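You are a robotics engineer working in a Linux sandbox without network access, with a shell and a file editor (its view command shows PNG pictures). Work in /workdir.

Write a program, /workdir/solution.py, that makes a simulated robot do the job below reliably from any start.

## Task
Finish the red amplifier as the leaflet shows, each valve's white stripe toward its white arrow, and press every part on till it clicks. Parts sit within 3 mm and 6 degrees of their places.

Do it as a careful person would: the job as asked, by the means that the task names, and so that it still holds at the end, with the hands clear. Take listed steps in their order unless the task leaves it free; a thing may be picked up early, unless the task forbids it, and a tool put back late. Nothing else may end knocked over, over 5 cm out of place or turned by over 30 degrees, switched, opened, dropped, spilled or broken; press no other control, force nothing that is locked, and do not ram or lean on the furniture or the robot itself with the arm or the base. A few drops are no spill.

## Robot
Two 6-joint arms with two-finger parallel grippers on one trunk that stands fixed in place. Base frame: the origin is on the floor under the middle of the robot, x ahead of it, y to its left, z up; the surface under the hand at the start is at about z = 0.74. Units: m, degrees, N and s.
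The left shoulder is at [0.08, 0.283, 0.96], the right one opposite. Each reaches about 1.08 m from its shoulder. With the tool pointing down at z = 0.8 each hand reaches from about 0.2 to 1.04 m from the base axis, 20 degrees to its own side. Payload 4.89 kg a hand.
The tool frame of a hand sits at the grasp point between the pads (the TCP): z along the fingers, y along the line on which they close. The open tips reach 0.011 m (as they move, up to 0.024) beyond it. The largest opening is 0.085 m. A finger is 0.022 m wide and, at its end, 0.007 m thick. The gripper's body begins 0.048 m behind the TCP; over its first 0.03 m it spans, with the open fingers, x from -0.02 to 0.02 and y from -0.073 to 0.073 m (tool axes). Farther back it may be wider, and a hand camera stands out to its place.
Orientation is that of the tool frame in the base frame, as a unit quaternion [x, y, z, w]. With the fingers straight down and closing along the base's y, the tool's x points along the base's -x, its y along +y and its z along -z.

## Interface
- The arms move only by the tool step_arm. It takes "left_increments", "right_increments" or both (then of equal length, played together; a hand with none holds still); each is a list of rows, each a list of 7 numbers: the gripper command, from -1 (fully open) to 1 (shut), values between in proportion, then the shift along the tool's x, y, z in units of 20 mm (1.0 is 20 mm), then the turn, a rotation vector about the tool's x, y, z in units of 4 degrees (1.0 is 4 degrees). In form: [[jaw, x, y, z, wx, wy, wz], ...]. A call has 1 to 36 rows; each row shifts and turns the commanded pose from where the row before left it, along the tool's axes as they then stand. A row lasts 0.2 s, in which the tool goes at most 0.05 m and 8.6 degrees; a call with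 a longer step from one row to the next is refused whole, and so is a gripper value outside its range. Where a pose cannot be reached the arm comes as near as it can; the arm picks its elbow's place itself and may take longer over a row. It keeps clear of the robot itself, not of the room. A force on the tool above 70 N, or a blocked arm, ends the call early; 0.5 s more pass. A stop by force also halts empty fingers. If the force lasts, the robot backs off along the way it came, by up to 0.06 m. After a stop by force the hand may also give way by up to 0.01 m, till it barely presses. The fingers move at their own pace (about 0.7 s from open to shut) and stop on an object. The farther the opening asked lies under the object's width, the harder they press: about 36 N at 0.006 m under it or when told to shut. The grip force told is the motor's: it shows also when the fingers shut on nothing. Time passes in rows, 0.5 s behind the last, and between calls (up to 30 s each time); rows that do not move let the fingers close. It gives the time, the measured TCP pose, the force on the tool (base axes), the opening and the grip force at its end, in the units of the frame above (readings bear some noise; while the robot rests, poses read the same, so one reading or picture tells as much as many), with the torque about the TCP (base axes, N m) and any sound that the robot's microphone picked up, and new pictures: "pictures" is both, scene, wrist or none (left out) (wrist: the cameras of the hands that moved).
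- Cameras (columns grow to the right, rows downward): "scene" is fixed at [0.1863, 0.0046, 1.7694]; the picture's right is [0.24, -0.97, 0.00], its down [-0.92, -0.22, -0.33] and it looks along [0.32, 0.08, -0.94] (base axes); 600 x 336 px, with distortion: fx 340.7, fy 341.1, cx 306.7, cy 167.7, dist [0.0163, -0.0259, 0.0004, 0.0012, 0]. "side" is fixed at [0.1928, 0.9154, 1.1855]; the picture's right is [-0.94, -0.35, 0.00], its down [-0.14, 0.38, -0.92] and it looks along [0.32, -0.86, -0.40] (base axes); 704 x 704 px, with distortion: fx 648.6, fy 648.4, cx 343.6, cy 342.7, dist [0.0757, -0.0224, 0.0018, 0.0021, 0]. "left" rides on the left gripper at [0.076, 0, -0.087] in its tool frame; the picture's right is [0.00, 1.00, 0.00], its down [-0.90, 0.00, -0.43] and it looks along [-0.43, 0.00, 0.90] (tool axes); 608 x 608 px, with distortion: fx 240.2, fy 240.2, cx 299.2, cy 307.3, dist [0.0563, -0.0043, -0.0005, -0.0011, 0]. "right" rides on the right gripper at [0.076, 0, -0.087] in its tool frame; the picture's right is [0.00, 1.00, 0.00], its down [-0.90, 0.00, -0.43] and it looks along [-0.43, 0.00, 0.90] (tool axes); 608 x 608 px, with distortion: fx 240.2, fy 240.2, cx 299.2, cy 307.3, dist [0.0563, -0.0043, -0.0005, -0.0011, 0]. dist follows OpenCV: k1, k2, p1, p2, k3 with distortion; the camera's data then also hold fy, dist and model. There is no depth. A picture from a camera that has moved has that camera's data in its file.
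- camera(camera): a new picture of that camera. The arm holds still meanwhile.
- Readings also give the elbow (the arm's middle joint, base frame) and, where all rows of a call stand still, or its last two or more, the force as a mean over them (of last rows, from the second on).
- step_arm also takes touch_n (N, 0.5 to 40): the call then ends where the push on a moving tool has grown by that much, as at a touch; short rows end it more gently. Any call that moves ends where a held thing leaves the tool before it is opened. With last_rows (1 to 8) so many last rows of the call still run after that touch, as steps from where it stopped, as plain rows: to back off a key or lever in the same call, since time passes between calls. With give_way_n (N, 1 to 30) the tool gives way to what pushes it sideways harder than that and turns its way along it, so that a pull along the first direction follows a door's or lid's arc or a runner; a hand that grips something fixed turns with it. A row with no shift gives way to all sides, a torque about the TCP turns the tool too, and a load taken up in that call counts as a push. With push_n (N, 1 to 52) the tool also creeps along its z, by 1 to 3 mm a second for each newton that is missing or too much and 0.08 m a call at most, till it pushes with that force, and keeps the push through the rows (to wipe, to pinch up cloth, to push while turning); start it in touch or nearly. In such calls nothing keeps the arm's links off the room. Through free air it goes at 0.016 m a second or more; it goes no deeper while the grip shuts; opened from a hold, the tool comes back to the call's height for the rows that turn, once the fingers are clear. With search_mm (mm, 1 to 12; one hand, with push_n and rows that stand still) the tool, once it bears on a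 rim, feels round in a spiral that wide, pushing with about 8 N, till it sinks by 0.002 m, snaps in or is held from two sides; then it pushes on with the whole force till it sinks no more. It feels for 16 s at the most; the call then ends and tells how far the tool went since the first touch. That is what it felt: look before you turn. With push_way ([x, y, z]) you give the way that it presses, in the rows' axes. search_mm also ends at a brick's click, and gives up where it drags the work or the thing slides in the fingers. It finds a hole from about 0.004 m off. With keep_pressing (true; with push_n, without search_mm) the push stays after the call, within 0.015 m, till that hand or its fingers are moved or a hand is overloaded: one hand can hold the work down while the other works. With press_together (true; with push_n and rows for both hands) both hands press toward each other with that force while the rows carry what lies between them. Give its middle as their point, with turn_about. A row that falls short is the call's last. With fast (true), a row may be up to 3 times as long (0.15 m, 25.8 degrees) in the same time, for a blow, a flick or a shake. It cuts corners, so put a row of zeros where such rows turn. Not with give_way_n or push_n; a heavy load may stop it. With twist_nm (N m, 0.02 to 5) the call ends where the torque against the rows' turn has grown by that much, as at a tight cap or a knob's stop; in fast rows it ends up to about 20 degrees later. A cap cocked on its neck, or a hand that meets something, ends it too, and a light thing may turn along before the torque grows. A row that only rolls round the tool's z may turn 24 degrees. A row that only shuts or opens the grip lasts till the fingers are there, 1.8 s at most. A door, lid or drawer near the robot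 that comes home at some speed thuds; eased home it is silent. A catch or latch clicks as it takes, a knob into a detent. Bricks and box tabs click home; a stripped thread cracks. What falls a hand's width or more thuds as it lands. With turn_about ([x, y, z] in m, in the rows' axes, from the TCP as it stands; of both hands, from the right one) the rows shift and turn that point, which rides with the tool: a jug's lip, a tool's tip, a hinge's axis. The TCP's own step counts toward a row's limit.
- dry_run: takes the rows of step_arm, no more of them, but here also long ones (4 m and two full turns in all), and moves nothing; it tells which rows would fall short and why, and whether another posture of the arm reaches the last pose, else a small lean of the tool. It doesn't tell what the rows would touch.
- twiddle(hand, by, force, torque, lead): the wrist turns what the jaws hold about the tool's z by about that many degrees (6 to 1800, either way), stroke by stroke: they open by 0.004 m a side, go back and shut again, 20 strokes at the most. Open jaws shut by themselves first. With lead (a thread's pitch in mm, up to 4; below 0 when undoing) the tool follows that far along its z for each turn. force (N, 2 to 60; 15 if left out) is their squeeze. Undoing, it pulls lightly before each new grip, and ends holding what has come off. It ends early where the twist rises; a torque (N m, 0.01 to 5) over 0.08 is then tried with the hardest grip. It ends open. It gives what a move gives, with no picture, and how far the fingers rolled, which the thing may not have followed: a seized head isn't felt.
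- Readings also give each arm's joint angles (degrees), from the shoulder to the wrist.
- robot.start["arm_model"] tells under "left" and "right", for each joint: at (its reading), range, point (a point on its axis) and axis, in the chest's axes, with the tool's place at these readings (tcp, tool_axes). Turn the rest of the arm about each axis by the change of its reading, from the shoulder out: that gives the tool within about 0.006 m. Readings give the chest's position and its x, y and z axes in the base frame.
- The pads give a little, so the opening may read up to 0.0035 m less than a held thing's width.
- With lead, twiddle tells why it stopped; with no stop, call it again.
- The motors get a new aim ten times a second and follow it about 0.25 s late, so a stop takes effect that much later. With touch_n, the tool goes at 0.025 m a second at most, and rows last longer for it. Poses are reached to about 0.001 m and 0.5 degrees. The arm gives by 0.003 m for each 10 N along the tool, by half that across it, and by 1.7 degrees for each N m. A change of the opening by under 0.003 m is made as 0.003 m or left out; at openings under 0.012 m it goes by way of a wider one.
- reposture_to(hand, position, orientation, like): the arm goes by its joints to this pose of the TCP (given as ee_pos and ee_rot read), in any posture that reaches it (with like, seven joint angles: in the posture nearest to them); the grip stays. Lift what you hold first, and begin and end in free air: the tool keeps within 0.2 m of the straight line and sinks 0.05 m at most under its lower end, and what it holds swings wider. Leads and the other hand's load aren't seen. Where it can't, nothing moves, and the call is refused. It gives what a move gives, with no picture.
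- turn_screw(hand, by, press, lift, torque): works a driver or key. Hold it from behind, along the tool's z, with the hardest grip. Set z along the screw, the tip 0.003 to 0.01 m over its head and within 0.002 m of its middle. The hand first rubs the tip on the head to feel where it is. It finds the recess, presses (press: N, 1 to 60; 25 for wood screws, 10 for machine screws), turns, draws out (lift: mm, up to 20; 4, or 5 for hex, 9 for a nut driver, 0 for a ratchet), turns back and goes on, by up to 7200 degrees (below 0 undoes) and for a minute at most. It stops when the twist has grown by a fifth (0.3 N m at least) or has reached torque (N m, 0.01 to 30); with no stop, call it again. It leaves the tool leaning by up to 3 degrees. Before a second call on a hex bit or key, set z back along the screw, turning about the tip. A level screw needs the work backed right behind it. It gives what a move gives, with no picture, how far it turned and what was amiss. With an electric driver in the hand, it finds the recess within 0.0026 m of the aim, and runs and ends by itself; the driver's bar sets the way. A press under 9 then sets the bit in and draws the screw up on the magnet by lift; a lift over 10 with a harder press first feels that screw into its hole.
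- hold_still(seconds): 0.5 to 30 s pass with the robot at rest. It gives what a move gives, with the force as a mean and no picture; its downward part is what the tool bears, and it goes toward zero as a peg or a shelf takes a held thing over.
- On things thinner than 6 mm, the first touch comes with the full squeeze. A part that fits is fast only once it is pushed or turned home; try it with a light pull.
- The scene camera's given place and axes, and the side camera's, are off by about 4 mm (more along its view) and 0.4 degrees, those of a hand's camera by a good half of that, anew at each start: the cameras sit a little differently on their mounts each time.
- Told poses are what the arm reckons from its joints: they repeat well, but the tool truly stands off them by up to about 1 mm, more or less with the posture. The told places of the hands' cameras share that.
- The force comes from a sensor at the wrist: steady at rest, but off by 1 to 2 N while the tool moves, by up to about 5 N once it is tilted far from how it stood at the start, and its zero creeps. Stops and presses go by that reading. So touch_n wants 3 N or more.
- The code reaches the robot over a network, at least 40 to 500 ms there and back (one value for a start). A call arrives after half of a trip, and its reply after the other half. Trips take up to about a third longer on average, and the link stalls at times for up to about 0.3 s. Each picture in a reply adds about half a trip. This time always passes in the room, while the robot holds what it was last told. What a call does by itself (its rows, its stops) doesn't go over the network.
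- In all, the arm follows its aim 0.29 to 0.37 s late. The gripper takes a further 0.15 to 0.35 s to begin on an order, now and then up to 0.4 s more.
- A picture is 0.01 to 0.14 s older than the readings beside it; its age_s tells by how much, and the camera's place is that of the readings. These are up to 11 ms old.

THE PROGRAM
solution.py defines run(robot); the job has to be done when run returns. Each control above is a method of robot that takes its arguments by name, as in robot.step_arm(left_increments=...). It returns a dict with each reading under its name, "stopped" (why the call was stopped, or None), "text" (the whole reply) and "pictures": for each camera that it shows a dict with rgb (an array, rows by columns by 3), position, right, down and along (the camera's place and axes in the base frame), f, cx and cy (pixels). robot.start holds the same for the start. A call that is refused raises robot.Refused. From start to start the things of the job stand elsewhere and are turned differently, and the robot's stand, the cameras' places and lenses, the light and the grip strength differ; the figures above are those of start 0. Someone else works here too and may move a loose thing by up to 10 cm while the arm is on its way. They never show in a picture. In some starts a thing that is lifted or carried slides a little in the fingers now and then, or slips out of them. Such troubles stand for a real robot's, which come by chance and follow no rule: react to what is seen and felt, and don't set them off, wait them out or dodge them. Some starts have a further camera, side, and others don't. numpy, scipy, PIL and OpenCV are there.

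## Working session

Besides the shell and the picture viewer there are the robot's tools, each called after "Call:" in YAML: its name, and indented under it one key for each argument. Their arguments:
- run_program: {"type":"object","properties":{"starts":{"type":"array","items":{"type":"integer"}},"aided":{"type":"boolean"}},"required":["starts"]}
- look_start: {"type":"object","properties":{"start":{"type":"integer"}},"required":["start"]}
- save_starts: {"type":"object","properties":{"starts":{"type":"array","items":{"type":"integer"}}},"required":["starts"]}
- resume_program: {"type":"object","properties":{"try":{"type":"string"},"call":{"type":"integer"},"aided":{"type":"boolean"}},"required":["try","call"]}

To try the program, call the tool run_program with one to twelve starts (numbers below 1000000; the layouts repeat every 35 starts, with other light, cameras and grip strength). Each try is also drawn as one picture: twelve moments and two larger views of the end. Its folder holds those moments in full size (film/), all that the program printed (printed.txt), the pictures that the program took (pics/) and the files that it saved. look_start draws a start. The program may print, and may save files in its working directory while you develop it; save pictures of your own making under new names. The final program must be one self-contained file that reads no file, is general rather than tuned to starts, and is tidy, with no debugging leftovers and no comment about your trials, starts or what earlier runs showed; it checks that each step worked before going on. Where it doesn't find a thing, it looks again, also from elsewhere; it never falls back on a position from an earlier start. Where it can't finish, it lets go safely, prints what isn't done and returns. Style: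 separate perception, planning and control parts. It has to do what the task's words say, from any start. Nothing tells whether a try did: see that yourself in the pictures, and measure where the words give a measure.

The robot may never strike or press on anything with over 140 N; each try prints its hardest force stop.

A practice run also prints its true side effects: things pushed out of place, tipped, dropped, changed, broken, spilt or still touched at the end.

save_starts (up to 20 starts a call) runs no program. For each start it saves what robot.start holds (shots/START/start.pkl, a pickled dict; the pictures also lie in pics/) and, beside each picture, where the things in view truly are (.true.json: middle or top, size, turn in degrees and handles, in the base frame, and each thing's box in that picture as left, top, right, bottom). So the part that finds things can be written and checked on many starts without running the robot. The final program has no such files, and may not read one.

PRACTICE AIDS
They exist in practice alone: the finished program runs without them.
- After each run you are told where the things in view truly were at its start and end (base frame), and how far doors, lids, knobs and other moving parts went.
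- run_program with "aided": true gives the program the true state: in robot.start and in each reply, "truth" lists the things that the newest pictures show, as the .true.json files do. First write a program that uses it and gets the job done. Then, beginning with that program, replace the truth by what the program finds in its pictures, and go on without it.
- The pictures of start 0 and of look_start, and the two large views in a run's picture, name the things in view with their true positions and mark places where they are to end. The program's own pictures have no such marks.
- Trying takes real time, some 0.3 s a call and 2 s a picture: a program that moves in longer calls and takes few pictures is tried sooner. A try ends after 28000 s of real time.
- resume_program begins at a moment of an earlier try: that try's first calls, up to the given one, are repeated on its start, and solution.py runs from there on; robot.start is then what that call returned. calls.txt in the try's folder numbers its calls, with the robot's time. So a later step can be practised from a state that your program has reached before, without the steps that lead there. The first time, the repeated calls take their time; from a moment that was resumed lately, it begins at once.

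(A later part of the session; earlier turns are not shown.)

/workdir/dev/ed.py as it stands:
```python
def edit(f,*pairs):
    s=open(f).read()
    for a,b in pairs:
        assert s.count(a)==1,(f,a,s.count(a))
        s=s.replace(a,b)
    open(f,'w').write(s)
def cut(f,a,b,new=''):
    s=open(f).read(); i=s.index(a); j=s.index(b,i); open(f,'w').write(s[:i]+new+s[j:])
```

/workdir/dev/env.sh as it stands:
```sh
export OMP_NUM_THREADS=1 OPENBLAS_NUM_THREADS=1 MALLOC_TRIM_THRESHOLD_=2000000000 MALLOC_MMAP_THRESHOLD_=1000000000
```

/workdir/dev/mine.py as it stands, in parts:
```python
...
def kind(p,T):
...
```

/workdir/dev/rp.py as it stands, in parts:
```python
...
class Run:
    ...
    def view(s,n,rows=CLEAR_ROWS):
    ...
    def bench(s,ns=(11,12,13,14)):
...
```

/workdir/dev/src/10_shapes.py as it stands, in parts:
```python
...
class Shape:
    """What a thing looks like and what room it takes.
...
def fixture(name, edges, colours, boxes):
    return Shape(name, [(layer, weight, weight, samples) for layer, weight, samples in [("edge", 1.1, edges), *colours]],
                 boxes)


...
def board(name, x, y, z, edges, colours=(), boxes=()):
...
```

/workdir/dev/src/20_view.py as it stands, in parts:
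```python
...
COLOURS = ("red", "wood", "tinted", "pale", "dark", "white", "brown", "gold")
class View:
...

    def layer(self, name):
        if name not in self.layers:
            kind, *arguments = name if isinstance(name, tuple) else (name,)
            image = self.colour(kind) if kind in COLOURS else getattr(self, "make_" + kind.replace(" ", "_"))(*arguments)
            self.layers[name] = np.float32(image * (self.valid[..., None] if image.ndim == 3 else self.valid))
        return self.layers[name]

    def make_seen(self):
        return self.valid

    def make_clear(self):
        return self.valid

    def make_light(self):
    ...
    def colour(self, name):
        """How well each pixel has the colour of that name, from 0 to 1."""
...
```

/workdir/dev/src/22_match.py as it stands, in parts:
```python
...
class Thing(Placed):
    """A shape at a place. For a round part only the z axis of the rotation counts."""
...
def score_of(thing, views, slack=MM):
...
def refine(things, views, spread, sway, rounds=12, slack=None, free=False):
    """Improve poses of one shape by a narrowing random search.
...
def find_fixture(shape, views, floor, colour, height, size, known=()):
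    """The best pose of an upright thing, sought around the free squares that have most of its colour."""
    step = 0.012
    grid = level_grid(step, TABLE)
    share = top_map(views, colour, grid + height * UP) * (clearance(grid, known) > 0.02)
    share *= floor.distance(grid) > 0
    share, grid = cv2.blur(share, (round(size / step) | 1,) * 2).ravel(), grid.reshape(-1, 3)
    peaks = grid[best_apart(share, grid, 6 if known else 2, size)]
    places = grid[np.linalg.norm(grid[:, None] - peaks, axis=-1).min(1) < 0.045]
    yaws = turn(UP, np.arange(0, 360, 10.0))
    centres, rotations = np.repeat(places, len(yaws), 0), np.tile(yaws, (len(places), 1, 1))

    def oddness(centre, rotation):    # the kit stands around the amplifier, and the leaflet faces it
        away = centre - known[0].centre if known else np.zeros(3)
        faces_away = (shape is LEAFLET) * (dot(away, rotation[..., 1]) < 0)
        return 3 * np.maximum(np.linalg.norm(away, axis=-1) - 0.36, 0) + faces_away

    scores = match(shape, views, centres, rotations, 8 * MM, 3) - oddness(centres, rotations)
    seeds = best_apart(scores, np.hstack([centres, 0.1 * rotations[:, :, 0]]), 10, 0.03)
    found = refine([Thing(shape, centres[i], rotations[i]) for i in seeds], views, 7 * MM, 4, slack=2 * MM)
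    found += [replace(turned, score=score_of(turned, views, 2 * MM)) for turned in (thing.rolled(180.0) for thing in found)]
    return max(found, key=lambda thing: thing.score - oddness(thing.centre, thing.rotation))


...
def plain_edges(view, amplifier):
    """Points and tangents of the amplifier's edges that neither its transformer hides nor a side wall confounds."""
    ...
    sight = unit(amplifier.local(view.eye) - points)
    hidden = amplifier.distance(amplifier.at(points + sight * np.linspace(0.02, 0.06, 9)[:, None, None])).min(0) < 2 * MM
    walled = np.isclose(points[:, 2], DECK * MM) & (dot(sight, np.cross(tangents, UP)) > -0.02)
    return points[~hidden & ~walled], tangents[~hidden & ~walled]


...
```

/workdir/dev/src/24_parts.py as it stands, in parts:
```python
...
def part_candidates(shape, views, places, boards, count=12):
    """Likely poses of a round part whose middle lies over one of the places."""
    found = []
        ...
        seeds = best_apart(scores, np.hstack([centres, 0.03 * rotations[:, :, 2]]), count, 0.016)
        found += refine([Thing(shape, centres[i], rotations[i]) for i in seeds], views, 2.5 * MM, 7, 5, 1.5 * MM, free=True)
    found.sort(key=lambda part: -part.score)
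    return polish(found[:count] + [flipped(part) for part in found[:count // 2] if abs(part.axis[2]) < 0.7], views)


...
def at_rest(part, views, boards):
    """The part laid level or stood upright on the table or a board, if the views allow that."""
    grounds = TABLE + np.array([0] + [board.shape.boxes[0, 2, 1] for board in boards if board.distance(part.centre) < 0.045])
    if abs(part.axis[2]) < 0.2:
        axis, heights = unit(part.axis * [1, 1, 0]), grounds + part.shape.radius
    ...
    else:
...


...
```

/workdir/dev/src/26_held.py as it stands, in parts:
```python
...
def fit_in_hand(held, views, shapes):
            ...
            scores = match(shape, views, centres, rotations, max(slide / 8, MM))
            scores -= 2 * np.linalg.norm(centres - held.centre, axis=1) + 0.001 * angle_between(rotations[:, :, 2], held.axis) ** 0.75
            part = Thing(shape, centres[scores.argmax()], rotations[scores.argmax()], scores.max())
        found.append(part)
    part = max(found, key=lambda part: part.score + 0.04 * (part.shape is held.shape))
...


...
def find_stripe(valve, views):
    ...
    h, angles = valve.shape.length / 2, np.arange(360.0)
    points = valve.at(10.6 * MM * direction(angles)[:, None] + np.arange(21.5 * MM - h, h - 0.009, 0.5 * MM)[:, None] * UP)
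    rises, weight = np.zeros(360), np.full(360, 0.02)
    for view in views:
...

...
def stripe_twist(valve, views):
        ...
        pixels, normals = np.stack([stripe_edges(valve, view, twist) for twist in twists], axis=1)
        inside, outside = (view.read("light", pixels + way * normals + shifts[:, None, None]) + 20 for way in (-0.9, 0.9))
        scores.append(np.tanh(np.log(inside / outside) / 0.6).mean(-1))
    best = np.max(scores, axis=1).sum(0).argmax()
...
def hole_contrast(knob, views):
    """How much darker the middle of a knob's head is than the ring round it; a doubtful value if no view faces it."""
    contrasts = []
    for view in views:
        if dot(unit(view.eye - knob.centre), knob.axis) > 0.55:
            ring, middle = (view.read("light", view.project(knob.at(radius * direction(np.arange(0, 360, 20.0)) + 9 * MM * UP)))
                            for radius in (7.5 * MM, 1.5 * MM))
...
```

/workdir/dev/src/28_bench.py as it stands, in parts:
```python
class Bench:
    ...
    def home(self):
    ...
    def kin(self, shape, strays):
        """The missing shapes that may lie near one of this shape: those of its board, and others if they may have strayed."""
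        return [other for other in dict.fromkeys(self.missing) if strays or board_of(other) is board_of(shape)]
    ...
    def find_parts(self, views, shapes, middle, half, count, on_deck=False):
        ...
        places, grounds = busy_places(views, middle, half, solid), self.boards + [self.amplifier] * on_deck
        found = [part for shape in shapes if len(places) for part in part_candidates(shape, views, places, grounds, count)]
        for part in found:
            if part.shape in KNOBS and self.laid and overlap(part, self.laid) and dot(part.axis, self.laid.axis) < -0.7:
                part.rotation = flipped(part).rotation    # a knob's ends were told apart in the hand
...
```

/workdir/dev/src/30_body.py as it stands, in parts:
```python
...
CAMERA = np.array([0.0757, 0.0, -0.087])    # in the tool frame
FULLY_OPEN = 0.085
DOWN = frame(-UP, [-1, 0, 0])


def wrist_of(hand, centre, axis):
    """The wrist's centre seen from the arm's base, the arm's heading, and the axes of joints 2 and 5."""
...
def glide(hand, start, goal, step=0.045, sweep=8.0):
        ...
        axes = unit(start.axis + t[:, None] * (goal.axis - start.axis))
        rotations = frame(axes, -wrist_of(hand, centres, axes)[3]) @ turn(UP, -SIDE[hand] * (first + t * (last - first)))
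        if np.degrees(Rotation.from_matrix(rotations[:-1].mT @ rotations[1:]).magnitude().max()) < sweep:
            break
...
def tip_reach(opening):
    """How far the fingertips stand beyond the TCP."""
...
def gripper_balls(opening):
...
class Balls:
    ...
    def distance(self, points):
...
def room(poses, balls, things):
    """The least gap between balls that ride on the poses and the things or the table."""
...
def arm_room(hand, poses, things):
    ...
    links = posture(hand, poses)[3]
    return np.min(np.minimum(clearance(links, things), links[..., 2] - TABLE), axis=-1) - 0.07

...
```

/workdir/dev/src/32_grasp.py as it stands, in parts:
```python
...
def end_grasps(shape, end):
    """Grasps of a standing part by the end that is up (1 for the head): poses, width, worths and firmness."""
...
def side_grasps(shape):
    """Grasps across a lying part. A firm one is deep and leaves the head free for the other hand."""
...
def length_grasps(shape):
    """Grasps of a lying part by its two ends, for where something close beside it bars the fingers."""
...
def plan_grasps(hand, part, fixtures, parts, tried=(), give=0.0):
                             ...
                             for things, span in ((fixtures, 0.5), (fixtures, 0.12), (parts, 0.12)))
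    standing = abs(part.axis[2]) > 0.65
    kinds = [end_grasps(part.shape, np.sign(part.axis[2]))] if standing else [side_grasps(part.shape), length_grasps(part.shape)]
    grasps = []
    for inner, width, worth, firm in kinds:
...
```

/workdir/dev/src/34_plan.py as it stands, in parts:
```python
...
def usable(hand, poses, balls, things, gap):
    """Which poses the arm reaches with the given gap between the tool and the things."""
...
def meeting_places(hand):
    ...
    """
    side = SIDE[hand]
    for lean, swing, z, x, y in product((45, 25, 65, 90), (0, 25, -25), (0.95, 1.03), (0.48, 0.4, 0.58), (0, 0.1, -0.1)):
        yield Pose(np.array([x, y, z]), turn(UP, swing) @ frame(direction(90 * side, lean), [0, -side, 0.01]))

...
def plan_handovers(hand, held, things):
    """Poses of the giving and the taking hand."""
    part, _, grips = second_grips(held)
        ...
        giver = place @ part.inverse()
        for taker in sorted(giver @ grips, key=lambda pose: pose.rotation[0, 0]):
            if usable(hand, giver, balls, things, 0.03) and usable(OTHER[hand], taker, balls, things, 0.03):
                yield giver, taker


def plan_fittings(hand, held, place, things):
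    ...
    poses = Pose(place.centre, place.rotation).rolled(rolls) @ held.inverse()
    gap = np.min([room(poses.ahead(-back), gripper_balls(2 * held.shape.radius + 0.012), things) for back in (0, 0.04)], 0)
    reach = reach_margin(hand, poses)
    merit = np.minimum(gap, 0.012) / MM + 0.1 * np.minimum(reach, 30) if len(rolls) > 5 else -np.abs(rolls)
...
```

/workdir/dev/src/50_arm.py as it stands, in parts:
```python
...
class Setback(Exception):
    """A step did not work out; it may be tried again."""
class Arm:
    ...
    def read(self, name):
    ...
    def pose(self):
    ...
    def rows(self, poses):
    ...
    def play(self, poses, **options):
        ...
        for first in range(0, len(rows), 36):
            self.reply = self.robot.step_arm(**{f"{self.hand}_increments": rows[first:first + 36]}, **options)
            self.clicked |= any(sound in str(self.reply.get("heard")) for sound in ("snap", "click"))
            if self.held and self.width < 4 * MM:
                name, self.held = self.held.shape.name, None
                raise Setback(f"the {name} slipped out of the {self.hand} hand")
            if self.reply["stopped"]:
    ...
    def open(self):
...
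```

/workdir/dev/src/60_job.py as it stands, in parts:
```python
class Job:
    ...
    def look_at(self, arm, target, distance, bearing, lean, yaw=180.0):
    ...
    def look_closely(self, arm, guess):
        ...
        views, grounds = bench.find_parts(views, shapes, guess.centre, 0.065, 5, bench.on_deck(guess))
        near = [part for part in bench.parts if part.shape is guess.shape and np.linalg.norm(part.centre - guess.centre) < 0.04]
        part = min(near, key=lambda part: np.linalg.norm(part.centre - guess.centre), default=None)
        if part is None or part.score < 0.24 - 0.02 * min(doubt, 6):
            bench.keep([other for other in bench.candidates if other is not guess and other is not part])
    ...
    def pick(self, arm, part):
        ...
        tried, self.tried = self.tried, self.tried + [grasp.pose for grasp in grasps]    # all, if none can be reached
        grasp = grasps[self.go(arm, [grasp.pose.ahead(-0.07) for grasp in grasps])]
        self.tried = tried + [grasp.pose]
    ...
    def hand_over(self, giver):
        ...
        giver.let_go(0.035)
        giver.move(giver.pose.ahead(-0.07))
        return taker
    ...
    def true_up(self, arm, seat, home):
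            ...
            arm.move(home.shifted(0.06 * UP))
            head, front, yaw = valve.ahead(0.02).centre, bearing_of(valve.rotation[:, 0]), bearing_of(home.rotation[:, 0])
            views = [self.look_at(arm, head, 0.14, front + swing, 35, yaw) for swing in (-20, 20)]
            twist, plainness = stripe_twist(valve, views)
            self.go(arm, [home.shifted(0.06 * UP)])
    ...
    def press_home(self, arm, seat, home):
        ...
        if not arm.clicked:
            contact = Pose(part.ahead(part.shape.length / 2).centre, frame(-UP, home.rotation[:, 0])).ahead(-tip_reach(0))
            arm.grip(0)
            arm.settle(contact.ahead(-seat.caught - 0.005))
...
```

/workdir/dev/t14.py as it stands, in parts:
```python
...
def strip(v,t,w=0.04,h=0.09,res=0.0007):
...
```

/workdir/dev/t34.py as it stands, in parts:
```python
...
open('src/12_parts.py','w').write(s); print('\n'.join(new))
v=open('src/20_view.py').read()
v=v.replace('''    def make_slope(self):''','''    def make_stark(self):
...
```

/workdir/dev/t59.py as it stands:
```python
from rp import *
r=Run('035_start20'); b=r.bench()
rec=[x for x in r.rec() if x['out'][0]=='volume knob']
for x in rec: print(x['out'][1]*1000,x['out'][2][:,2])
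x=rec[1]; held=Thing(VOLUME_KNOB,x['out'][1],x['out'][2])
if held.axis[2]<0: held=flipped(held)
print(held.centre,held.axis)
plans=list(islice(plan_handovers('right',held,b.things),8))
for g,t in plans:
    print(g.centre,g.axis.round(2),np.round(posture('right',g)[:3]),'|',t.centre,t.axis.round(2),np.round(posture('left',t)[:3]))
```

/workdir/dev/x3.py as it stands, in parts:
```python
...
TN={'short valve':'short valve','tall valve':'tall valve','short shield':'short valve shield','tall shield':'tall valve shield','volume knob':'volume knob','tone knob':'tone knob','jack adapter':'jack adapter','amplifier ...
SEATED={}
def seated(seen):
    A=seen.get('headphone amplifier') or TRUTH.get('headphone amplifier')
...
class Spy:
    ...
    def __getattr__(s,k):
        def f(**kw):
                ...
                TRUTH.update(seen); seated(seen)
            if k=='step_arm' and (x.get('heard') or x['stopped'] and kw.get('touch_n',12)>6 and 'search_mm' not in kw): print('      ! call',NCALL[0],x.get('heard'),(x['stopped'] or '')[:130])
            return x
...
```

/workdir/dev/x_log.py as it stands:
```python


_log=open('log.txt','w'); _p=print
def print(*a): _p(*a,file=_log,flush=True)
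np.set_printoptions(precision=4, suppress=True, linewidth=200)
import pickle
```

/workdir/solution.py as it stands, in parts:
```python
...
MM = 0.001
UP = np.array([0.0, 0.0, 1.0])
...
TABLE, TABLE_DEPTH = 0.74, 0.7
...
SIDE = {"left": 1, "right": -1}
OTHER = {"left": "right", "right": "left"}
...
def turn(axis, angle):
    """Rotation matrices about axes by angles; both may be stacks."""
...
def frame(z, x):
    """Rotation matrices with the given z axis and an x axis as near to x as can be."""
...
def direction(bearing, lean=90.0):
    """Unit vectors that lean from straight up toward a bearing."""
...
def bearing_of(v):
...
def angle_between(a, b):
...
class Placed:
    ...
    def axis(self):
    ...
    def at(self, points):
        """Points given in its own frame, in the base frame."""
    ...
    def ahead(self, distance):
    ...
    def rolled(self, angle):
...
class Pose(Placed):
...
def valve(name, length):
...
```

```bash
cd /workdir/dev; cat > e60.py <<'E'
from ed import *
edit('src/10_shapes.py',
('''    return Shape(name, [(layer, weight, weight, samples) for layer, weight, samples in [("edge", 1.1, edges), *colours]],
                 boxes)
''','''    cues = [("edge", 1.1, edges), *colours]
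    return Shape(name, [(layer, weight, weight, samples) for layer, weight, samples in cues], boxes)
'''))
edit('src/20_view.py',
('''            image = self.colour(kind) if kind in COLOURS else getattr(self, "make_" + kind.replace(" ", "_"))(*arguments)
''','''            maker = "make_" + kind.replace(" ", "_")
            image = self.colour(kind) if kind in COLOURS else getattr(self, maker)(*arguments)
'''),
('''    def layer(self, name):
''','''    def layer(self, name):
        """A map of the picture, made when first asked for: a colour, or what a make_ method gives."""
'''),
('''    def make_seen(self):
        return self.valid
''','''    def make_seen(self):
        """Where marks count against a pose if they are missing."""
        return self.valid
'''),
('''    def make_clear(self):
''','''    def make_clear(self):
        """Where nothing stands in front."""
'''))
edit('src/22_match.py',
('''    found += [replace(turned, score=score_of(turned, views, 2 * MM)) for turned in (thing.rolled(180.0) for thing in found)]
''','''    turned = [thing.rolled(180.0) for thing in found]
    found += [replace(thing, score=score_of(thing, views, 2 * MM)) for thing in turned]
'''),
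('''    hidden = amplifier.distance(amplifier.at(points + sight * np.linspace(0.02, 0.06, 9)[:, None, None])).min(0) < 2 * MM
''','''    rays = amplifier.at(points + sight * np.linspace(0.02, 0.06, 9)[:, None, None])
    hidden = amplifier.distance(rays).min(0) < 2 * MM
'''))
edit('src/24_parts.py',
('''        found += refine([Thing(shape, centres[i], rotations[i]) for i in seeds], views, 2.5 * MM, 7, 5, 1.5 * MM, free=True)
''','''        guesses = [Thing(shape, centres[i], rotations[i]) for i in seeds]
        found += refine(guesses, views, 2.5 * MM, 7, 5, 1.5 * MM, free=True)
'''),
('''    grounds = TABLE + np.array([0] + [board.shape.boxes[0, 2, 1] for board in boards if board.distance(part.centre) < 0.045])
''','''    tops = [board.shape.boxes[0, 2, 1] for board in boards if board.distance(part.centre) < 0.045]
    grounds = TABLE + np.array([0, *tops])
'''))
edit('src/26_held.py',
('''            scores -= 2 * np.linalg.norm(centres - held.centre, axis=1) + 0.001 * angle_between(rotations[:, :, 2], held.axis) ** 0.75
''','''            scores -= 2 * np.linalg.norm(centres - held.centre, axis=1)
            scores -= 0.001 * angle_between(rotations[:, :, 2], held.axis) ** 0.75
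'''),
('''    points = valve.at(10.6 * MM * direction(angles)[:, None] + np.arange(21.5 * MM - h, h - 0.009, 0.5 * MM)[:, None] * UP)
''','''    heights = np.arange(21.5 * MM - h, h - 0.009, 0.5 * MM)
    points = valve.at(10.6 * MM * direction(angles)[:, None] + heights[:, None] * UP)
'''),
('''        inside, outside = (view.read("light", pixels + way * normals + shifts[:, None, None]) + 20 for way in (-0.9, 0.9))
''','''        shifted = pixels + shifts[:, None, None]
        inside, outside = (view.read("light", shifted + way * normals) + 20 for way in (-0.9, 0.9))
'''),
('''    contrasts = []
''','''    contrasts, circle = [], direction(np.arange(0, 360, 20.0))
'''),
('''knob.at(radius * direction(np.arange(0, 360, 20.0)) + 9 * MM * UP)''','''knob.at(radius * circle + 9 * MM * UP)'''))
edit('src/28_bench.py',
('''"""The missing shapes that may lie near one of this shape: those of its board, and others if they may have strayed."""''',
 '''"""The missing shapes that may lie near one of this shape: those of its board, or with strays all."""'''),
('''        found = [part for shape in shapes if len(places) for part in part_candidates(shape, views, places, grounds, count)]
''','''        found = [part for shape in shapes if len(places)
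                 for part in part_candidates(shape, views, places, grounds, count)]
'''))
edit('src/30_body.py',
('''        rotations = frame(axes, -wrist_of(hand, centres, axes)[3]) @ turn(UP, -SIDE[hand] * (first + t * (last - first)))
''','''        rolls = first + t * (last - first)
        rotations = frame(axes, -wrist_of(hand, centres, axes)[3]) @ turn(UP, -SIDE[hand] * rolls)
'''),
('''links[..., 2] - TABLE), axis=-1) - 0.07''','''links[..., 2] - TABLE - 0.015), axis=-1) - 0.07'''))
edit('src/32_grasp.py',
('''    standing = abs(part.axis[2]) > 0.65
    kinds = [end_grasps(part.shape, np.sign(part.axis[2]))] if standing else [side_grasps(part.shape), length_grasps(part.shape)]
''','''    if abs(part.axis[2]) > 0.65:
        kinds = [end_grasps(part.shape, np.sign(part.axis[2]))]
    else:
        kinds = [side_grasps(part.shape), length_grasps(part.shape)]
'''))
edit('src/34_plan.py',
('''    side = SIDE[hand]
    for lean, swing, z, x, y in product((45, 25, 65, 90), (0, 25, -25), (0.95, 1.03), (0.48, 0.4, 0.58), (0, 0.1, -0.1)):
''','''    side, places = SIDE[hand], list(product((0.95, 1.03, 1.11), (0.48, 0.4, 0.58), (0, 0.1, -0.1)))
    for lean, swing, (z, x, y) in product((45, 25, 65, 90), (0, 25, -25), places):
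'''),
('''    gap = np.min([room(poses.ahead(-back), gripper_balls(2 * held.shape.radius + 0.012), things) for back in (0, 0.04)], 0)
''','''    balls = gripper_balls(2 * held.shape.radius + 0.012)
    gap = np.minimum(room(poses, balls, things), room(poses.ahead(-0.04), balls, things))
'''),
('''    """Poses of the giving and the taking hand."""''','''    """Poses of the giving and the taking hand, with room for the giver to back away."""'''),
('''        for taker in sorted(giver @ grips, key=lambda pose: pose.rotation[0, 0]):
            if usable(hand, giver, balls, things, 0.03) and usable(OTHER[hand], taker, balls, things, 0.03):
                yield giver, taker
''','''        if all(usable(hand, giver.ahead(-back), balls, things, 0.03) for back in (0, BACK_OFF)):
            for taker in sorted(giver @ grips, key=lambda pose: pose.rotation[0, 0]):
                if usable(OTHER[hand], taker, balls, things, 0.03):
                    yield giver, taker
'''))
edit('src/30_body.py',('''FULLY_OPEN = 0.085
''','''FULLY_OPEN = 0.085
BACK_OFF = 0.07    # this far back along its axis, a gripper is clear of the part that it grips
'''))
edit('src/60_job.py',
('''        near = [part for part in bench.parts if part.shape is guess.shape and np.linalg.norm(part.centre - guess.centre) < 0.04]
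        part = min(near, key=lambda part: np.linalg.norm(part.centre - guess.centre), default=None)
''','''        gaps = {part: np.linalg.norm(part.centre - guess.centre) for part in bench.parts if part.shape is guess.shape}
        part = min((part for part in gaps if gaps[part] < 0.04), key=gaps.get, default=None)
'''),
('''            head, front, yaw = valve.ahead(0.02).centre, bearing_of(valve.rotation[:, 0]), bearing_of(home.rotation[:, 0])
            views = [self.look_at(arm, head, 0.14, front + swing, 35, yaw) for swing in (-20, 20)]
''','''            front, yaw = bearing_of(valve.rotation[:, 0]), bearing_of(home.rotation[:, 0])
            views = [self.look_at(arm, valve.ahead(0.02).centre, 0.14, front + swing, 35, yaw) for swing in (-20, 20)]
'''),
('''            contact = Pose(part.ahead(part.shape.length / 2).centre, frame(-UP, home.rotation[:, 0])).ahead(-tip_reach(0))
''','''            head = part.ahead(part.shape.length / 2).centre
            contact = Pose(head, frame(-UP, home.rotation[:, 0])).ahead(-tip_reach(0))
'''),
('grasp.pose.ahead(-0.07)','grasp.pose.ahead(-BACK_OFF)'),
('giver.pose.ahead(-0.07)','giver.pose.ahead(-BACK_OFF)'))
edit('src/50_arm.py',
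('''            self.reply = self.robot.step_arm(**{f"{self.hand}_increments": rows[first:first + 36]}, **options)
''','''            try:
                self.reply = self.robot.step_arm(**{f"{self.hand}_increments": rows[first:first + 36]}, **options)
            except self.robot.Refused as refusal:
                raise Setback(f"a move of the {self.hand} arm was refused: {refusal}") from refusal
'''),
('''            if self.held and self.width < 4 * MM:
''','''            if self.held and (self.width < 4 * MM or "left the tool" in str(self.reply["stopped"])):
'''))
edit('x_log.py',('''            if k=='step_arm' and (x.get''','''            if k=='step_arm':
                for l in x['text'].splitlines():
                    if not l.startswith(('time_s','left_','right_','chest','stop','truth','heard','left joints','right joints')): print('      ?? call',NCALL[0],l[:200])
            if k=='step_arm' and (x.get'''))
E
python e60.py; awk 'length>120{print FILENAME": "FNR": "length}' src/*.py; cat > mk.sh <<'E'
cd /workdir/dev; python - "$@" <<'P'
import glob,sys,ast
s='\n\n\n'.join(open(f).read().strip('\n') for f in sorted(glob.glob('src/*.py')))+'\n'
s+=''.join('\n'+open(f).read() for f in sys.argv[1:]); ast.parse(s); open('../solution.py','w').write(s)
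P
E
sh mk.sh; python - <<'E'
import ast,re
s=open('/workdir/solution.py').read(); t=ast.parse(s)
names=set()
for n in ast.walk(t):
    if isinstance(n,(ast.FunctionDef,ast.ClassDef)): names.add(n.name)
    if isinstance(n,ast.Name) and isinstance(n.ctx,ast.Store): names.add(n.id)
    if isinstance(n,ast.alias): names.add(n.asname or n.name)
    if isinstance(n,ast.arg): names.add(n.arg)
print([n for n in names if len(re.findall(r'\b'+n+r'\b',s))<2])
# unused locals
for f in ast.walk(t):
    if isinstance(f,ast.FunctionDef):
        st={n.id for n in ast.walk(f) if isinstance(n,ast.Name) and isinstance(n.ctx,ast.Store)}|{a.arg for a in f.args.args}
        ld={n.id for n in ast.walk(f) if isinstance(n,ast.Name) and isinstance(n.ctx,ast.Load)}
        if st-ld-{'_','self'}: print(f.name,st-ld-{'_'})
E
```

```text
['make_clear', 'make_busy', 'make_stark', 'make_light', '__getitem__', 'make_bright_line', '__matmul__', 'make_seen', 'make_blurred', 'make_edge', 'make_slope']Traceback (most recent call last):
  File "/workdir/dev/e60.py", line 133, in <module>
    edit('x_log.py',('''            if k=='step_arm' and (x.get''','''            if k=='step_arm':
    ~~~~^^^^^^^^^^^^^^^^^^^^^^^^^^^^^^^^^^^^^^^^^^^^^^^^^^^^^^^^^^^^^^^^^^^^^^^^^^^^^^^^^^^^^^^^^^^
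                    for l in x['text'].splitlines():
                    ^^^^^^^^^^^^^^^^^^^^^^^^^^^^^^^^
                        if not l.startswith(('time_s','left_','right_','chest','stop','truth','heard','left joints','right joints')): print('      ?? call',NCALL[0],l[:200])
                        ^^^^^^^^^^^^^^^^^^^^^^^^^^^^^^^^^^^^^^^^^^^^^^^^^^^^^^^^^^^^^^^^^^^^^^^^^^^^^^^^^^^^^^^^^^^^^^^^^^^^^^^^^^^^^^^^^^^^^^^^^^^^^^^^^^^^^^^^^^^^^^^^^^^^^
                if k=='step_arm' and (x.get'''))
                ^^^^^^^^^^^^^^^^^^^^^^^^^^^^^^^^
  File "/workdir/dev/ed.py", line 4, in edit
    assert s.count(a)==1,(f,a,s.count(a))
           ^^^^^^^^^^^^^
AssertionError: ('x_log.py', "            if k=='step_arm' and (x.get", 0)
```

```bash
cd /workdir/dev; grep -n "k=='step_arm'" x_log.py x3.py; python - <<'E'
from ed import *
edit('x3.py',('''            if k=='step_arm' and (x.get''','''            if k=='step_arm':
                for l in x['text'].splitlines():
                    if not l.startswith(('time_s','left_','right_','chest','stop','truth','heard','left joints','right joints')) and l[:40] not in ODD: ODD.add(l[:40]); print('      ?? call',NCALL[0],l[:200])
            if k=='step_arm' and (x.get'''),('SEATED={}\n','SEATED={}; ODD=set()\n'))
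E
. ./env.sh; python t59.py; python t58.py; sh mk.sh x_log.py x3.py
```

```text
x3.py:23:            if k=='step_arm' and (x.get('heard') or x['stopped'] and kw.get('touch_n',12)>6 and 'search_mm' not in kw): print('      ! call',NCALL[0],x.get('heard'),(x['stopped'] or '')[:130])
[ 0.0045  0.     19.6972] [ 0.0093  0.     -1.    ]
[-0.7352  0.     24.974 ] [-0.0059  0.      1.    ]
[-0.9606  0.     19.5015] [ 0.004  0.    -1.   ]
[-0.0007  0.      0.025 ] [-0.0059  0.      1.    ]
[ 0.48   -0.0172  1.0919] [0.   0.71 0.7 ] [93. 46. 72.] | [0.48   0.0169 1.1269] [-0.   -0.71 -0.71] [108.  46.  18.]
[ 0.48   -0.0172  1.0919] [0.   0.71 0.7 ] [93. 46. 72.] | [0.48   0.0169 1.1269] [-0.   -0.71 -0.71] [ 108.   46. -162.]
[ 0.48   -0.1172  1.0919] [0.   0.71 0.7 ] [101.  45.  91.] | [ 0.48   -0.0831  1.1269] [-0.   -0.71 -0.71] [101.  50.  32.]
[ 0.48   -0.1172  1.0919] [0.   0.71 0.7 ] [101.  45.  91.] | [ 0.48   -0.0831  1.1269] [-0.   -0.71 -0.71] [ 101.   50. -148.]
[ 0.4    -0.0172  1.0919] [0.   0.71 0.7 ] [107.  47.  69.] | [0.4    0.0169 1.1269] [-0.   -0.71 -0.71] [117.  47.  21.]
[ 0.4    -0.0172  1.0919] [0.   0.71 0.7 ] [107.  47.  69.] | [0.4    0.0169 1.1269] [-0.   -0.71 -0.71] [ 117.   47. -159.]
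[ 0.4    -0.1172  1.0919] [0.   0.71 0.7 ] [115.  45.  91.] | [ 0.4    -0.0831  1.1269] [-0.   -0.71 -0.71] [110.  51.  37.]
[ 0.4    -0.1172  1.0919] [0.   0.71 0.7 ] [115.  45.  91.] | [ 0.4    -0.0831  1.1269] [-0.   -0.71 -0.71] [ 110.   51. -143.]
volume knob 1908 540 0.8s
  9.8 [13.   0.   9.4] [ 1.  0. -0.] 2 9.0
  9.8 [-13.   -0.    9.4] [-1. -0. -0.] 2 9.0
  9.8 [12.5  0.   9.4] [ 1.  0. -0.] 2 8.5
  9.8 [-12.5  -0.    9.4] [-1. -0. -0.] 2 8.5
  8.8 [13.  0. 12.] [ 1.  0. -0.] 2 9.0
  zero 0 of 28
tone knob 1746 468 0.7s
  8.2 [-13.   -0.   14.2] [-1. -0. -0.] 2 9.0
  8.2 [13.   0.  14.2] [ 1.  0. -0.] 2 9.0
  8.2 [12.5  0.  14.2] [ 1.  0. -0.] 2 8.5
  8.2 [-12.5  -0.   14.2] [-1. -0. -0.] 2 8.5
  7.7 [13.   0.  15.4] [ 1.  0. -0.] 2 9.0
  zero 0 of 26
short shield 3042 1287 1.3s
  12.0 [12.   0.   9.6] [ 1.  0. -0.] 2 22.0
  12.0 [-12.   -0.    9.6] [-1. -0. -0.] 2 22.0
  11.8 [7.  0.  9.6] [ 1.  0. -0.] 2 19.0
  11.8 [-7.  -0.   9.6] [-1. -0. -0.] 2 19.0
  11.6 [17.   0.   9.6] [ 1.  0. -0.] 2 22.0
  zero 0 of 41
tall shield 3456 1575 1.4s
  12.0 [5.  0.  9.6] [ 1.  0. -0.] 2 28.0
  12.0 [-5.  -0.   9.6] [-1. -0. -0.] 2 28.0
  12.0 [12.   0.   9.6] [ 1.  0. -0.] 2 30.0
  12.0 [-12.   -0.    9.6] [-1. -0. -0.] 2 30.0
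  11.8 [19.   0.   9.6] [ 1.  0. -0.] 2 30.0
  zero 0 of 41
short valve 1764 567 0.7s
  9.8 [ 5.5  0.  15.8] [ 1.  0. -0.] 2 17.0
  9.8 [-5.5 -0.  15.8] [-1. -0. -0.] 2 17.0
  9.6 [-8.7 -0.  15.8] [-1. -0. -0.] 2 18.0
  9.6 [ 8.7  0.  15.8] [ 1.  0. -0.] 2 18.0
  9.2 [-12.   -0.   15.8] [-1. -0. -0.] 2 18.0
  zero 0 of 41
tall valve 2232 891 0.9s
  9.8 [ 9.5  0.  15.8] [ 1.  0. -0.] 2 32.0
  9.8 [-9.5 -0.  15.8] [-1. -0. -0.] 2 32.0
  9.7 [-15.5  -0.   15.8] [-1. -0. -0.] 2 32.0
  9.7 [15.5  0.  15.8] [ 1.  0. -0.] 2 32.0
  9.6 [ 3.5  0.  15.8] [ 1.  0. -0.] 2 26.0
  zero 0 of 41
jack adapter 1728 612 0.7s
  7.5 [-5.5 -0.  20.2] [-1. -0. -0.] 2 16.0
  7.5 [ 5.5  0.  20.2] [ 1.  0. -0.] 2 16.0
  7.5 [ 1.3  0.  20.2] [ 1.  0. -0.] 2 15.2
  7.5 [-1.3 -0.  20.2] [-1. -0. -0.] 2 15.2
  7.4 [-9.8 -0.  20.2] [-1. -0. -0.] 2 16.0
  zero 0 of 41
```

Call:
run_program:
  starts: [24,27,29,30,20,50]
  aided: true

```text
start 24: the program ran to its end; ended at 1590 s after 856 calls; force stops 0; side effects: none; picture: runs/037_start24/film.png
truly, at the start (base frame, m): headphone amplifier middle [0.499, -0.053, 0.784], turned 158.0 degrees; short valve middle [0.547, 0.294, 0.75], turned 56.0 degrees; tall valve middle [0.341, 0.107, 0.75], turned -110.0 degrees; tall valve middle [0.415, 0.299, 0.75], turned 81.0 degrees; short valve shield middle [0.512, 0.251, 0.77], turned 16.0 degrees; tall valve shield middle [0.426, 0.162, 0.77], turned -55.0 degrees; tall valve shield middle [0.361, 0.254, 0.77], turned 96.0 degrees; volume knob middle [0.406, -0.218, 0.759], turned -74.0 degrees; tone knob middle [0.457, -0.222, 0.759], turned 28.0 degrees; jack adapter middle [0.531, -0.255, 0.779], turned -90.0 degrees; valve board middle [0.455, 0.205, 0.747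], turned -90.0 degrees; knob board middle [0.461, -0.254, 0.761], turned -90.0 degrees; amplifier leaflet middle [0.779, -0.017, 0.873], turned -94.0 degrees; recorder foot joint middle [0.38, 0.48, 0.762], turned -90.0 degrees; recorder case middle [0.535, 0.56, 0.749], turned -90.0 degrees; recorder head joint middle [0.38, 0.597, 0.763], turned -90.0 degrees
truly, at the end (base frame, m): headphone amplifier middle [0.499, -0.053, 0.784], turned 158.0 degrees; short valve middle [0.496, -0.059, 0.801], turned 157.0 degrees; tall valve middle [0.555, -0.083, 0.811], turned 158.0 degrees; tall valve middle [0.437, -0.035, 0.811], turned 160.0 degrees; short valve shield middle [0.496, -0.059, 0.808], turned 35.0 degrees; tall valve shield middle [0.555, -0.083, 0.819], turned 113.0 degrees; tall valve shield middle [0.437, -0.035, 0.819], turned 113.0 degrees; volume knob middle [0.577, -0.029, 0.794], turned -20.0 degrees; tone knob middle [0.518, -0.006, 0.794], turned 106.0 degrees; jack adapter middle [0.458, 0.018, 0.782], turned -129.0 degrees; recorder foot joint middle [0.38, 0.48, 0.762], turned -90.0 degrees; recorder head joint middle [0.38, 0.597, 0.763], turned -90.0 degrees; recorder middle joint middle [0.317, 0.555, 0.76], turned -90.0 degrees; recorder rest middle [0.35, 0.555, 0.746], turned -90.0 degrees; recorder case middle [0.535, 0.56, 0.749], turned -90.0 degrees; knob board middle [0.461, -0.254, 0.761], turned -90.0 degrees

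start 27: the program ran to its end; ended at 1781 s after 898 calls; force stops 0; side effects: none; picture: runs/037_start27/film.png
truly, at the start (base frame, m): headphone amplifier middle [0.439, 0.034, 0.784], turned -88.0 degrees; short valve middle [0.484, 0.342, 0.75], turned -26.0 degrees; tall valve middle [0.351, 0.191, 0.75], turned 89.0 degrees; tall valve middle [0.628, 0.296, 0.75], turned -95.0 degrees; short valve shield middle [0.505, 0.223, 0.779], turned -90.0 degrees; tall valve shield middle [0.346, 0.242, 0.756], turned 178.0 degrees; tall valve shield middle [0.586, 0.196, 0.77], turned 109.0 degrees; volume knob middle [0.538, -0.213, 0.759], turned 60.0 degrees; tone knob middle [0.418, -0.279, 0.759], turned -7.0 degrees; jack adapter middle [0.55, -0.264, 0.779], turned -108.0 degrees; amplifier leaflet middle [0.765, -0.108, 0.873], turned -97.0 degrees; knob board middle [0.483, -0.241, 0.761], turned -108.0 degrees; valve board middle [0.505, 0.255, 0.747], turned -90.0 degrees; recorder foot joint middle [0.43, 0.53, 0.762], turned -90.0 degrees; recorder case middle [0.585, 0.61, 0.749], turned -90.0 degrees
truly, at the end (base frame, m): headphone amplifier middle [0.439, 0.034, 0.784], turned -88.0 degrees; short valve middle [0.446, 0.034, 0.801], turned -88.0 degrees; tall valve middle [0.444, 0.098, 0.812], turned -90.0 degrees; tall valve middle [0.449, -0.03, 0.812], turned -90.0 degrees; short valve shield middle [0.446, 0.034, 0.808], turned 90.0 degrees; tall valve shield middle [0.444, 0.098, 0.819], turned -73.0 degrees; tall valve shield middle [0.449, -0.03, 0.819], turned -118.0 degrees; volume knob middle [0.386, 0.096, 0.794], turned 123.0 degrees; tone knob middle [0.388, 0.032, 0.794], turned 21.0 degrees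; jack adapter middle [0.391, -0.032, 0.782], turned 85.0 degrees; recorder foot joint middle [0.43, 0.53, 0.762], turned -90.0 degrees; recorder middle joint middle [0.367, 0.605, 0.76], turned -90.0 degrees; recorder head joint middle [0.43, 0.647, 0.763], turned -90.0 degrees; recorder rest middle [0.4, 0.605, 0.746], turned -90.0 degrees; recorder case middle [0.585, 0.61, 0.749], turned -90.0 degrees; valve board middle [0.505, 0.254, 0.747], turned -90.0 degrees

start 29: the program ran to its end; ended at 3738 s after 2264 calls; force stops 0; side effects: none; picture: runs/037_start29/film.png
truly, at the start (base frame, m): headphone amplifier middle [0.478, -0.043, 0.784], turned -89.0 degrees; short valve middle [0.527, 0.112, 0.75], turned -117.0 degrees; tall valve middle [0.279, 0.271, 0.751], turned -72.0 degrees; tall valve middle [0.475, 0.19, 0.782], turned -90.0 degrees; short valve shield middle [0.525, 0.376, 0.756], turned 71.0 degrees; tall valve shield middle [0.391, 0.191, 0.77], turned -97.0 degrees; tall valve shield middle [0.342, 0.067, 0.765], turned -131.0 degrees; volume knob middle [0.392, -0.231, 0.756], turned -60.0 degrees; tone knob middle [0.298, -0.277, 0.749], turned -66.0 degrees; jack adapter middle [0.484, -0.285, 0.779], turned -81.0 degrees; amplifier leaflet middle [0.735, -0.128, 0.873], turned -82.0 degrees; recorder case middle [0.485, 0.51, 0.749], turned -90.0 degrees; knob board middle [0.415, -0.296, 0.761], turned -81.0 degrees; recorder foot joint middle [0.33, 0.43, 0.762], turned -90.0 degrees; valve board middle [0.405, 0.155, 0.747], turned -90.0 degrees; recorder head joint middle [0.33, 0.547, 0.763], turned -90.0 degrees
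truly, at the end (base frame, m): headphone amplifier middle [0.478, -0.043, 0.784], turned -89.0 degrees; short valve middle [0.485, -0.043, 0.801], turned -90.0 degrees; tall valve middle [0.484, 0.021, 0.812], turned -89.0 degrees; tall valve middle [0.486, -0.107, 0.811], turned -88.0 degrees; short valve shield middle [0.575, 0.265, 0.765], turned 135.0 degrees; tall valve shield middle [0.391, 0.191, 0.77], turned -97.0 degrees; tall valve shield middle [0.342, 0.067, 0.765], turned -131.0 degrees; volume knob middle [0.392, -0.231, 0.756], turned -60.0 degrees; tone knob middle [0.298, -0.277, 0.749], turned -66.0 degrees; jack adapter middle [0.484, -0.285, 0.779], turned -81.0 degrees; recorder foot joint middle [0.33, 0.43, 0.762], turned -90.0 degrees; recorder head joint middle [0.33, 0.547, 0.763], turned -90.0 degrees; recorder case middle [0.485, 0.51, 0.749], turned -90.0 degrees; recorder middle joint middle [0.267, 0.505, 0.76], turned -90.0 degrees; recorder rest middle [0.3, 0.505, 0.746], turned -90.0 degrees; knob board middle [0.415, -0.296, 0.761], turned -81.0 degrees

start 30: the program ran to its end; ended at 1516 s after 820 calls; force stops 0; side effects: none; picture: runs/037_start30/film.png
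truly, at the start (base frame, m): headphone amplifier middle [0.479, -0.025, 0.784], turned 5.0 degrees; short valve middle [0.627, 0.13, 0.75], turned -10.0 degrees; tall valve middle [0.443, 0.248, 0.782], turned -95.0 degrees; tall valve middle [0.515, 0.295, 0.75], turned 67.0 degrees; short valve shield middle [0.392, 0.269, 0.756], turned 179.0 degrees; tall valve shield middle [0.403, 0.184, 0.77], turned 132.0 degrees; tall valve shield middle [0.582, 0.248, 0.77], turned -180.0 degrees; volume knob middle [0.499, -0.228, 0.759], turned 39.0 degrees; tone knob middle [0.422, -0.168, 0.752], turned -1.0 degrees; jack adapter middle [0.548, -0.252, 0.779], turned -89.0 degrees; valve board middle [0.509, 0.207, 0.747], turned -95.0 degrees; recorder foot joint middle [0.43, 0.48, 0.762], turned -90.0 degrees; knob board middle [0.478, -0.254, 0.761], turned -89.0 degrees; recorder case middle [0.585, 0.56, 0.749], turned -90.0 degrees; recorder head joint middle [0.43, 0.597, 0.763], turned -90.0 degrees; recorder rest middle [0.4, 0.555, 0.746], turned -90.0 degrees
truly, at the end (base frame, m): headphone amplifier middle [0.479, -0.025, 0.784], turned 5.0 degrees; short valve middle [0.478, -0.018, 0.801], turned 6.0 degrees; tall valve middle [0.415, -0.023, 0.812], turned 6.0 degrees; tall valve middle [0.542, -0.012, 0.812], turned 5.0 degrees; short valve shield middle [0.478, -0.018, 0.808], turned -115.0 degrees; tall valve shield middle [0.415, -0.023, 0.819], turned -145.0 degrees; tall valve shield middle [0.542, -0.012, 0.819], turned 140.0 degrees; volume knob middle [0.42, -0.081, 0.794], turned -34.0 degrees; tone knob middle [0.483, -0.075, 0.794], turned 19.0 degrees; jack adapter middle [0.547, -0.07, 0.782], turned -163.0 degrees; recorder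 foot joint middle [0.43, 0.48, 0.762], turned -90.0 degrees; recorder middle joint middle [0.367, 0.555, 0.76], turned -90.0 degrees; recorder head joint middle [0.43, 0.597, 0.763], turned -90.0 degrees; recorder rest middle [0.4, 0.555, 0.746], turned -90.0 degrees; recorder case middle [0.585, 0.56, 0.749], turned -90.0 degrees; knob board middle [0.478, -0.254, 0.761], turned -89.0 degrees

start 20: the program ran to its end; ended at 1884 s after 903 calls; force stops 0; side effects: none; picture: runs/037_start20/film.png
truly, at the start (base frame, m): headphone amplifier middle [0.497, 0.07, 0.784], turned -104.0 degrees; short valve middle [0.507, 0.344, 0.771], turned -98.0 degrees; tall valve middle [0.628, 0.275, 0.75], turned -31.0 degrees; tall valve middle [0.366, 0.365, 0.75], turned 158.0 degrees; short valve shield middle [0.609, 0.386, 0.763], turned 126.0 degrees; tall valve shield middle [0.407, 0.256, 0.77], turned 87.0 degrees; tall valve shield middle [0.498, 0.309, 0.77], turned 33.0 degrees; volume knob middle [0.391, -0.145, 0.755], turned 95.0 degrees; tone knob middle [0.382, -0.094, 0.752], turned 99.0 degrees; jack adapter middle [0.569, -0.17, 0.779], turned -98.0 degrees; knob board middle [0.5, -0.16, 0.761], turned -98.0 degrees; recorder case middle [0.585, 0.66, 0.749], turned -90.0 degrees; recorder foot joint middle [0.43, 0.58, 0.762], turned -90.0 degrees; amplifier leaflet middle [0.835, 0.036, 0.873], turned -98.0 degrees; recorder head joint middle [0.43, 0.697, 0.763], turned -90.0 degrees; recorder rest middle [0.4, 0.655, 0.746], turned -90.0 degrees
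truly, at the end (base frame, m): headphone amplifier middle [0.497, 0.07, 0.784], turned -104.0 degrees; short valve middle [0.504, 0.069, 0.801], turned -101.0 degrees; tall valve middle [0.488, 0.006, 0.812], turned -104.0 degrees; tall valve middle [0.519, 0.131, 0.812], turned -104.0 degrees; short valve shield middle [0.504, 0.069, 0.808], turned 136.0 degrees; tall valve shield middle [0.519, 0.131, 0.819], turned 138.0 degrees; tall valve shield middle [0.488, 0.006, 0.819], turned 76.0 degrees; volume knob middle [0.462, 0.144, 0.794], turned 46.0 degrees; tone knob middle [0.447, 0.082, 0.794], turned 165.0 degrees; jack adapter middle [0.432, 0.02, 0.782], turned 150.0 degrees; recorder foot joint middle [0.43, 0.58, 0.762], turned -90.0 degrees; recorder middle joint middle [0.367, 0.655, 0.76], turned -90.0 degrees; recorder rest middle [0.4, 0.655, 0.746], turned -90.0 degrees; recorder head joint middle [0.43, 0.697, 0.763], turned -90.0 degrees; valve board middle [0.502, 0.309, 0.747], turned -98.0 degrees; recorder case middle [0.585, 0.66, 0.749], turned -90.0 degrees

start 50: the program ran to its end; ended at 1649 s after 906 calls; force stops 0; side effects: none; picture: runs/037_start50/film.png
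truly, at the start (base frame, m): headphone amplifier middle [0.632, -0.04, 0.784], turned -104.0 degrees; short valve middle [0.49, 0.12, 0.75], turned 175.0 degrees; tall valve middle [0.428, 0.193, 0.75], turned 176.0 degrees; tall valve middle [0.683, 0.246, 0.75], turned -103.0 degrees; short valve shield middle [0.544, 0.14, 0.77], turned 79.0 degrees; tall valve shield middle [0.549, 0.2, 0.77], turned -63.0 degrees; tall valve shield middle [0.57, 0.307, 0.756], turned 119.0 degrees; volume knob middle [0.541, -0.2, 0.759], turned -11.0 degrees; tone knob middle [0.458, -0.328, 0.749], turned 54.0 degrees; jack adapter middle [0.625, -0.255, 0.779], turned -90.0 degrees; knob board middle [0.555, -0.255, 0.761], turned -90.0 degrees; amplifier leaflet middle [0.879, -0.112, 0.873], turned -85.0 degrees; valve board middle [0.555, 0.205, 0.747], turned -90.0 degrees; recorder foot joint middle [0.48, 0.48, 0.762], turned -90.0 degrees; recorder case middle [0.635, 0.56, 0.749], turned -90.0 degrees; recorder head joint middle [0.48, 0.597, 0.763], turned -90.0 degrees
truly, at the end (base frame, m): headphone amplifier middle [0.632, -0.04, 0.784], turned -104.0 degrees; short valve middle [0.639, -0.041, 0.801], turned -104.0 degrees; tall valve middle [0.623, -0.103, 0.812], turned -104.0 degrees; tall valve middle [0.655, 0.021, 0.812], turned -106.0 degrees; short valve shield middle [0.639, -0.041, 0.808], turned -134.0 degrees; tall valve shield middle [0.655, 0.021, 0.819], turned -151.0 degrees; tall valve shield middle [0.623, -0.103, 0.819], turned 165.0 degrees; volume knob middle [0.598, 0.035, 0.794], turned -134.0 degrees; tone knob middle [0.583, -0.027, 0.794], turned 92.0 degrees; jack adapter middle [0.567, -0.089, 0.782], turned -33.0 degrees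; recorder foot joint middle [0.48, 0.48, 0.762], turned -90.0 degrees; recorder middle joint middle [0.417, 0.555, 0.76], turned -90.0 degrees; recorder head joint middle [0.48, 0.597, 0.763], turned -90.0 degrees; recorder rest middle [0.45, 0.555, 0.746], turned -90.0 degrees; recorder case middle [0.635, 0.56, 0.749], turned -90.0 degrees; knob board middle [0.555, -0.255, 0.761], turned -90.0 degrees
```

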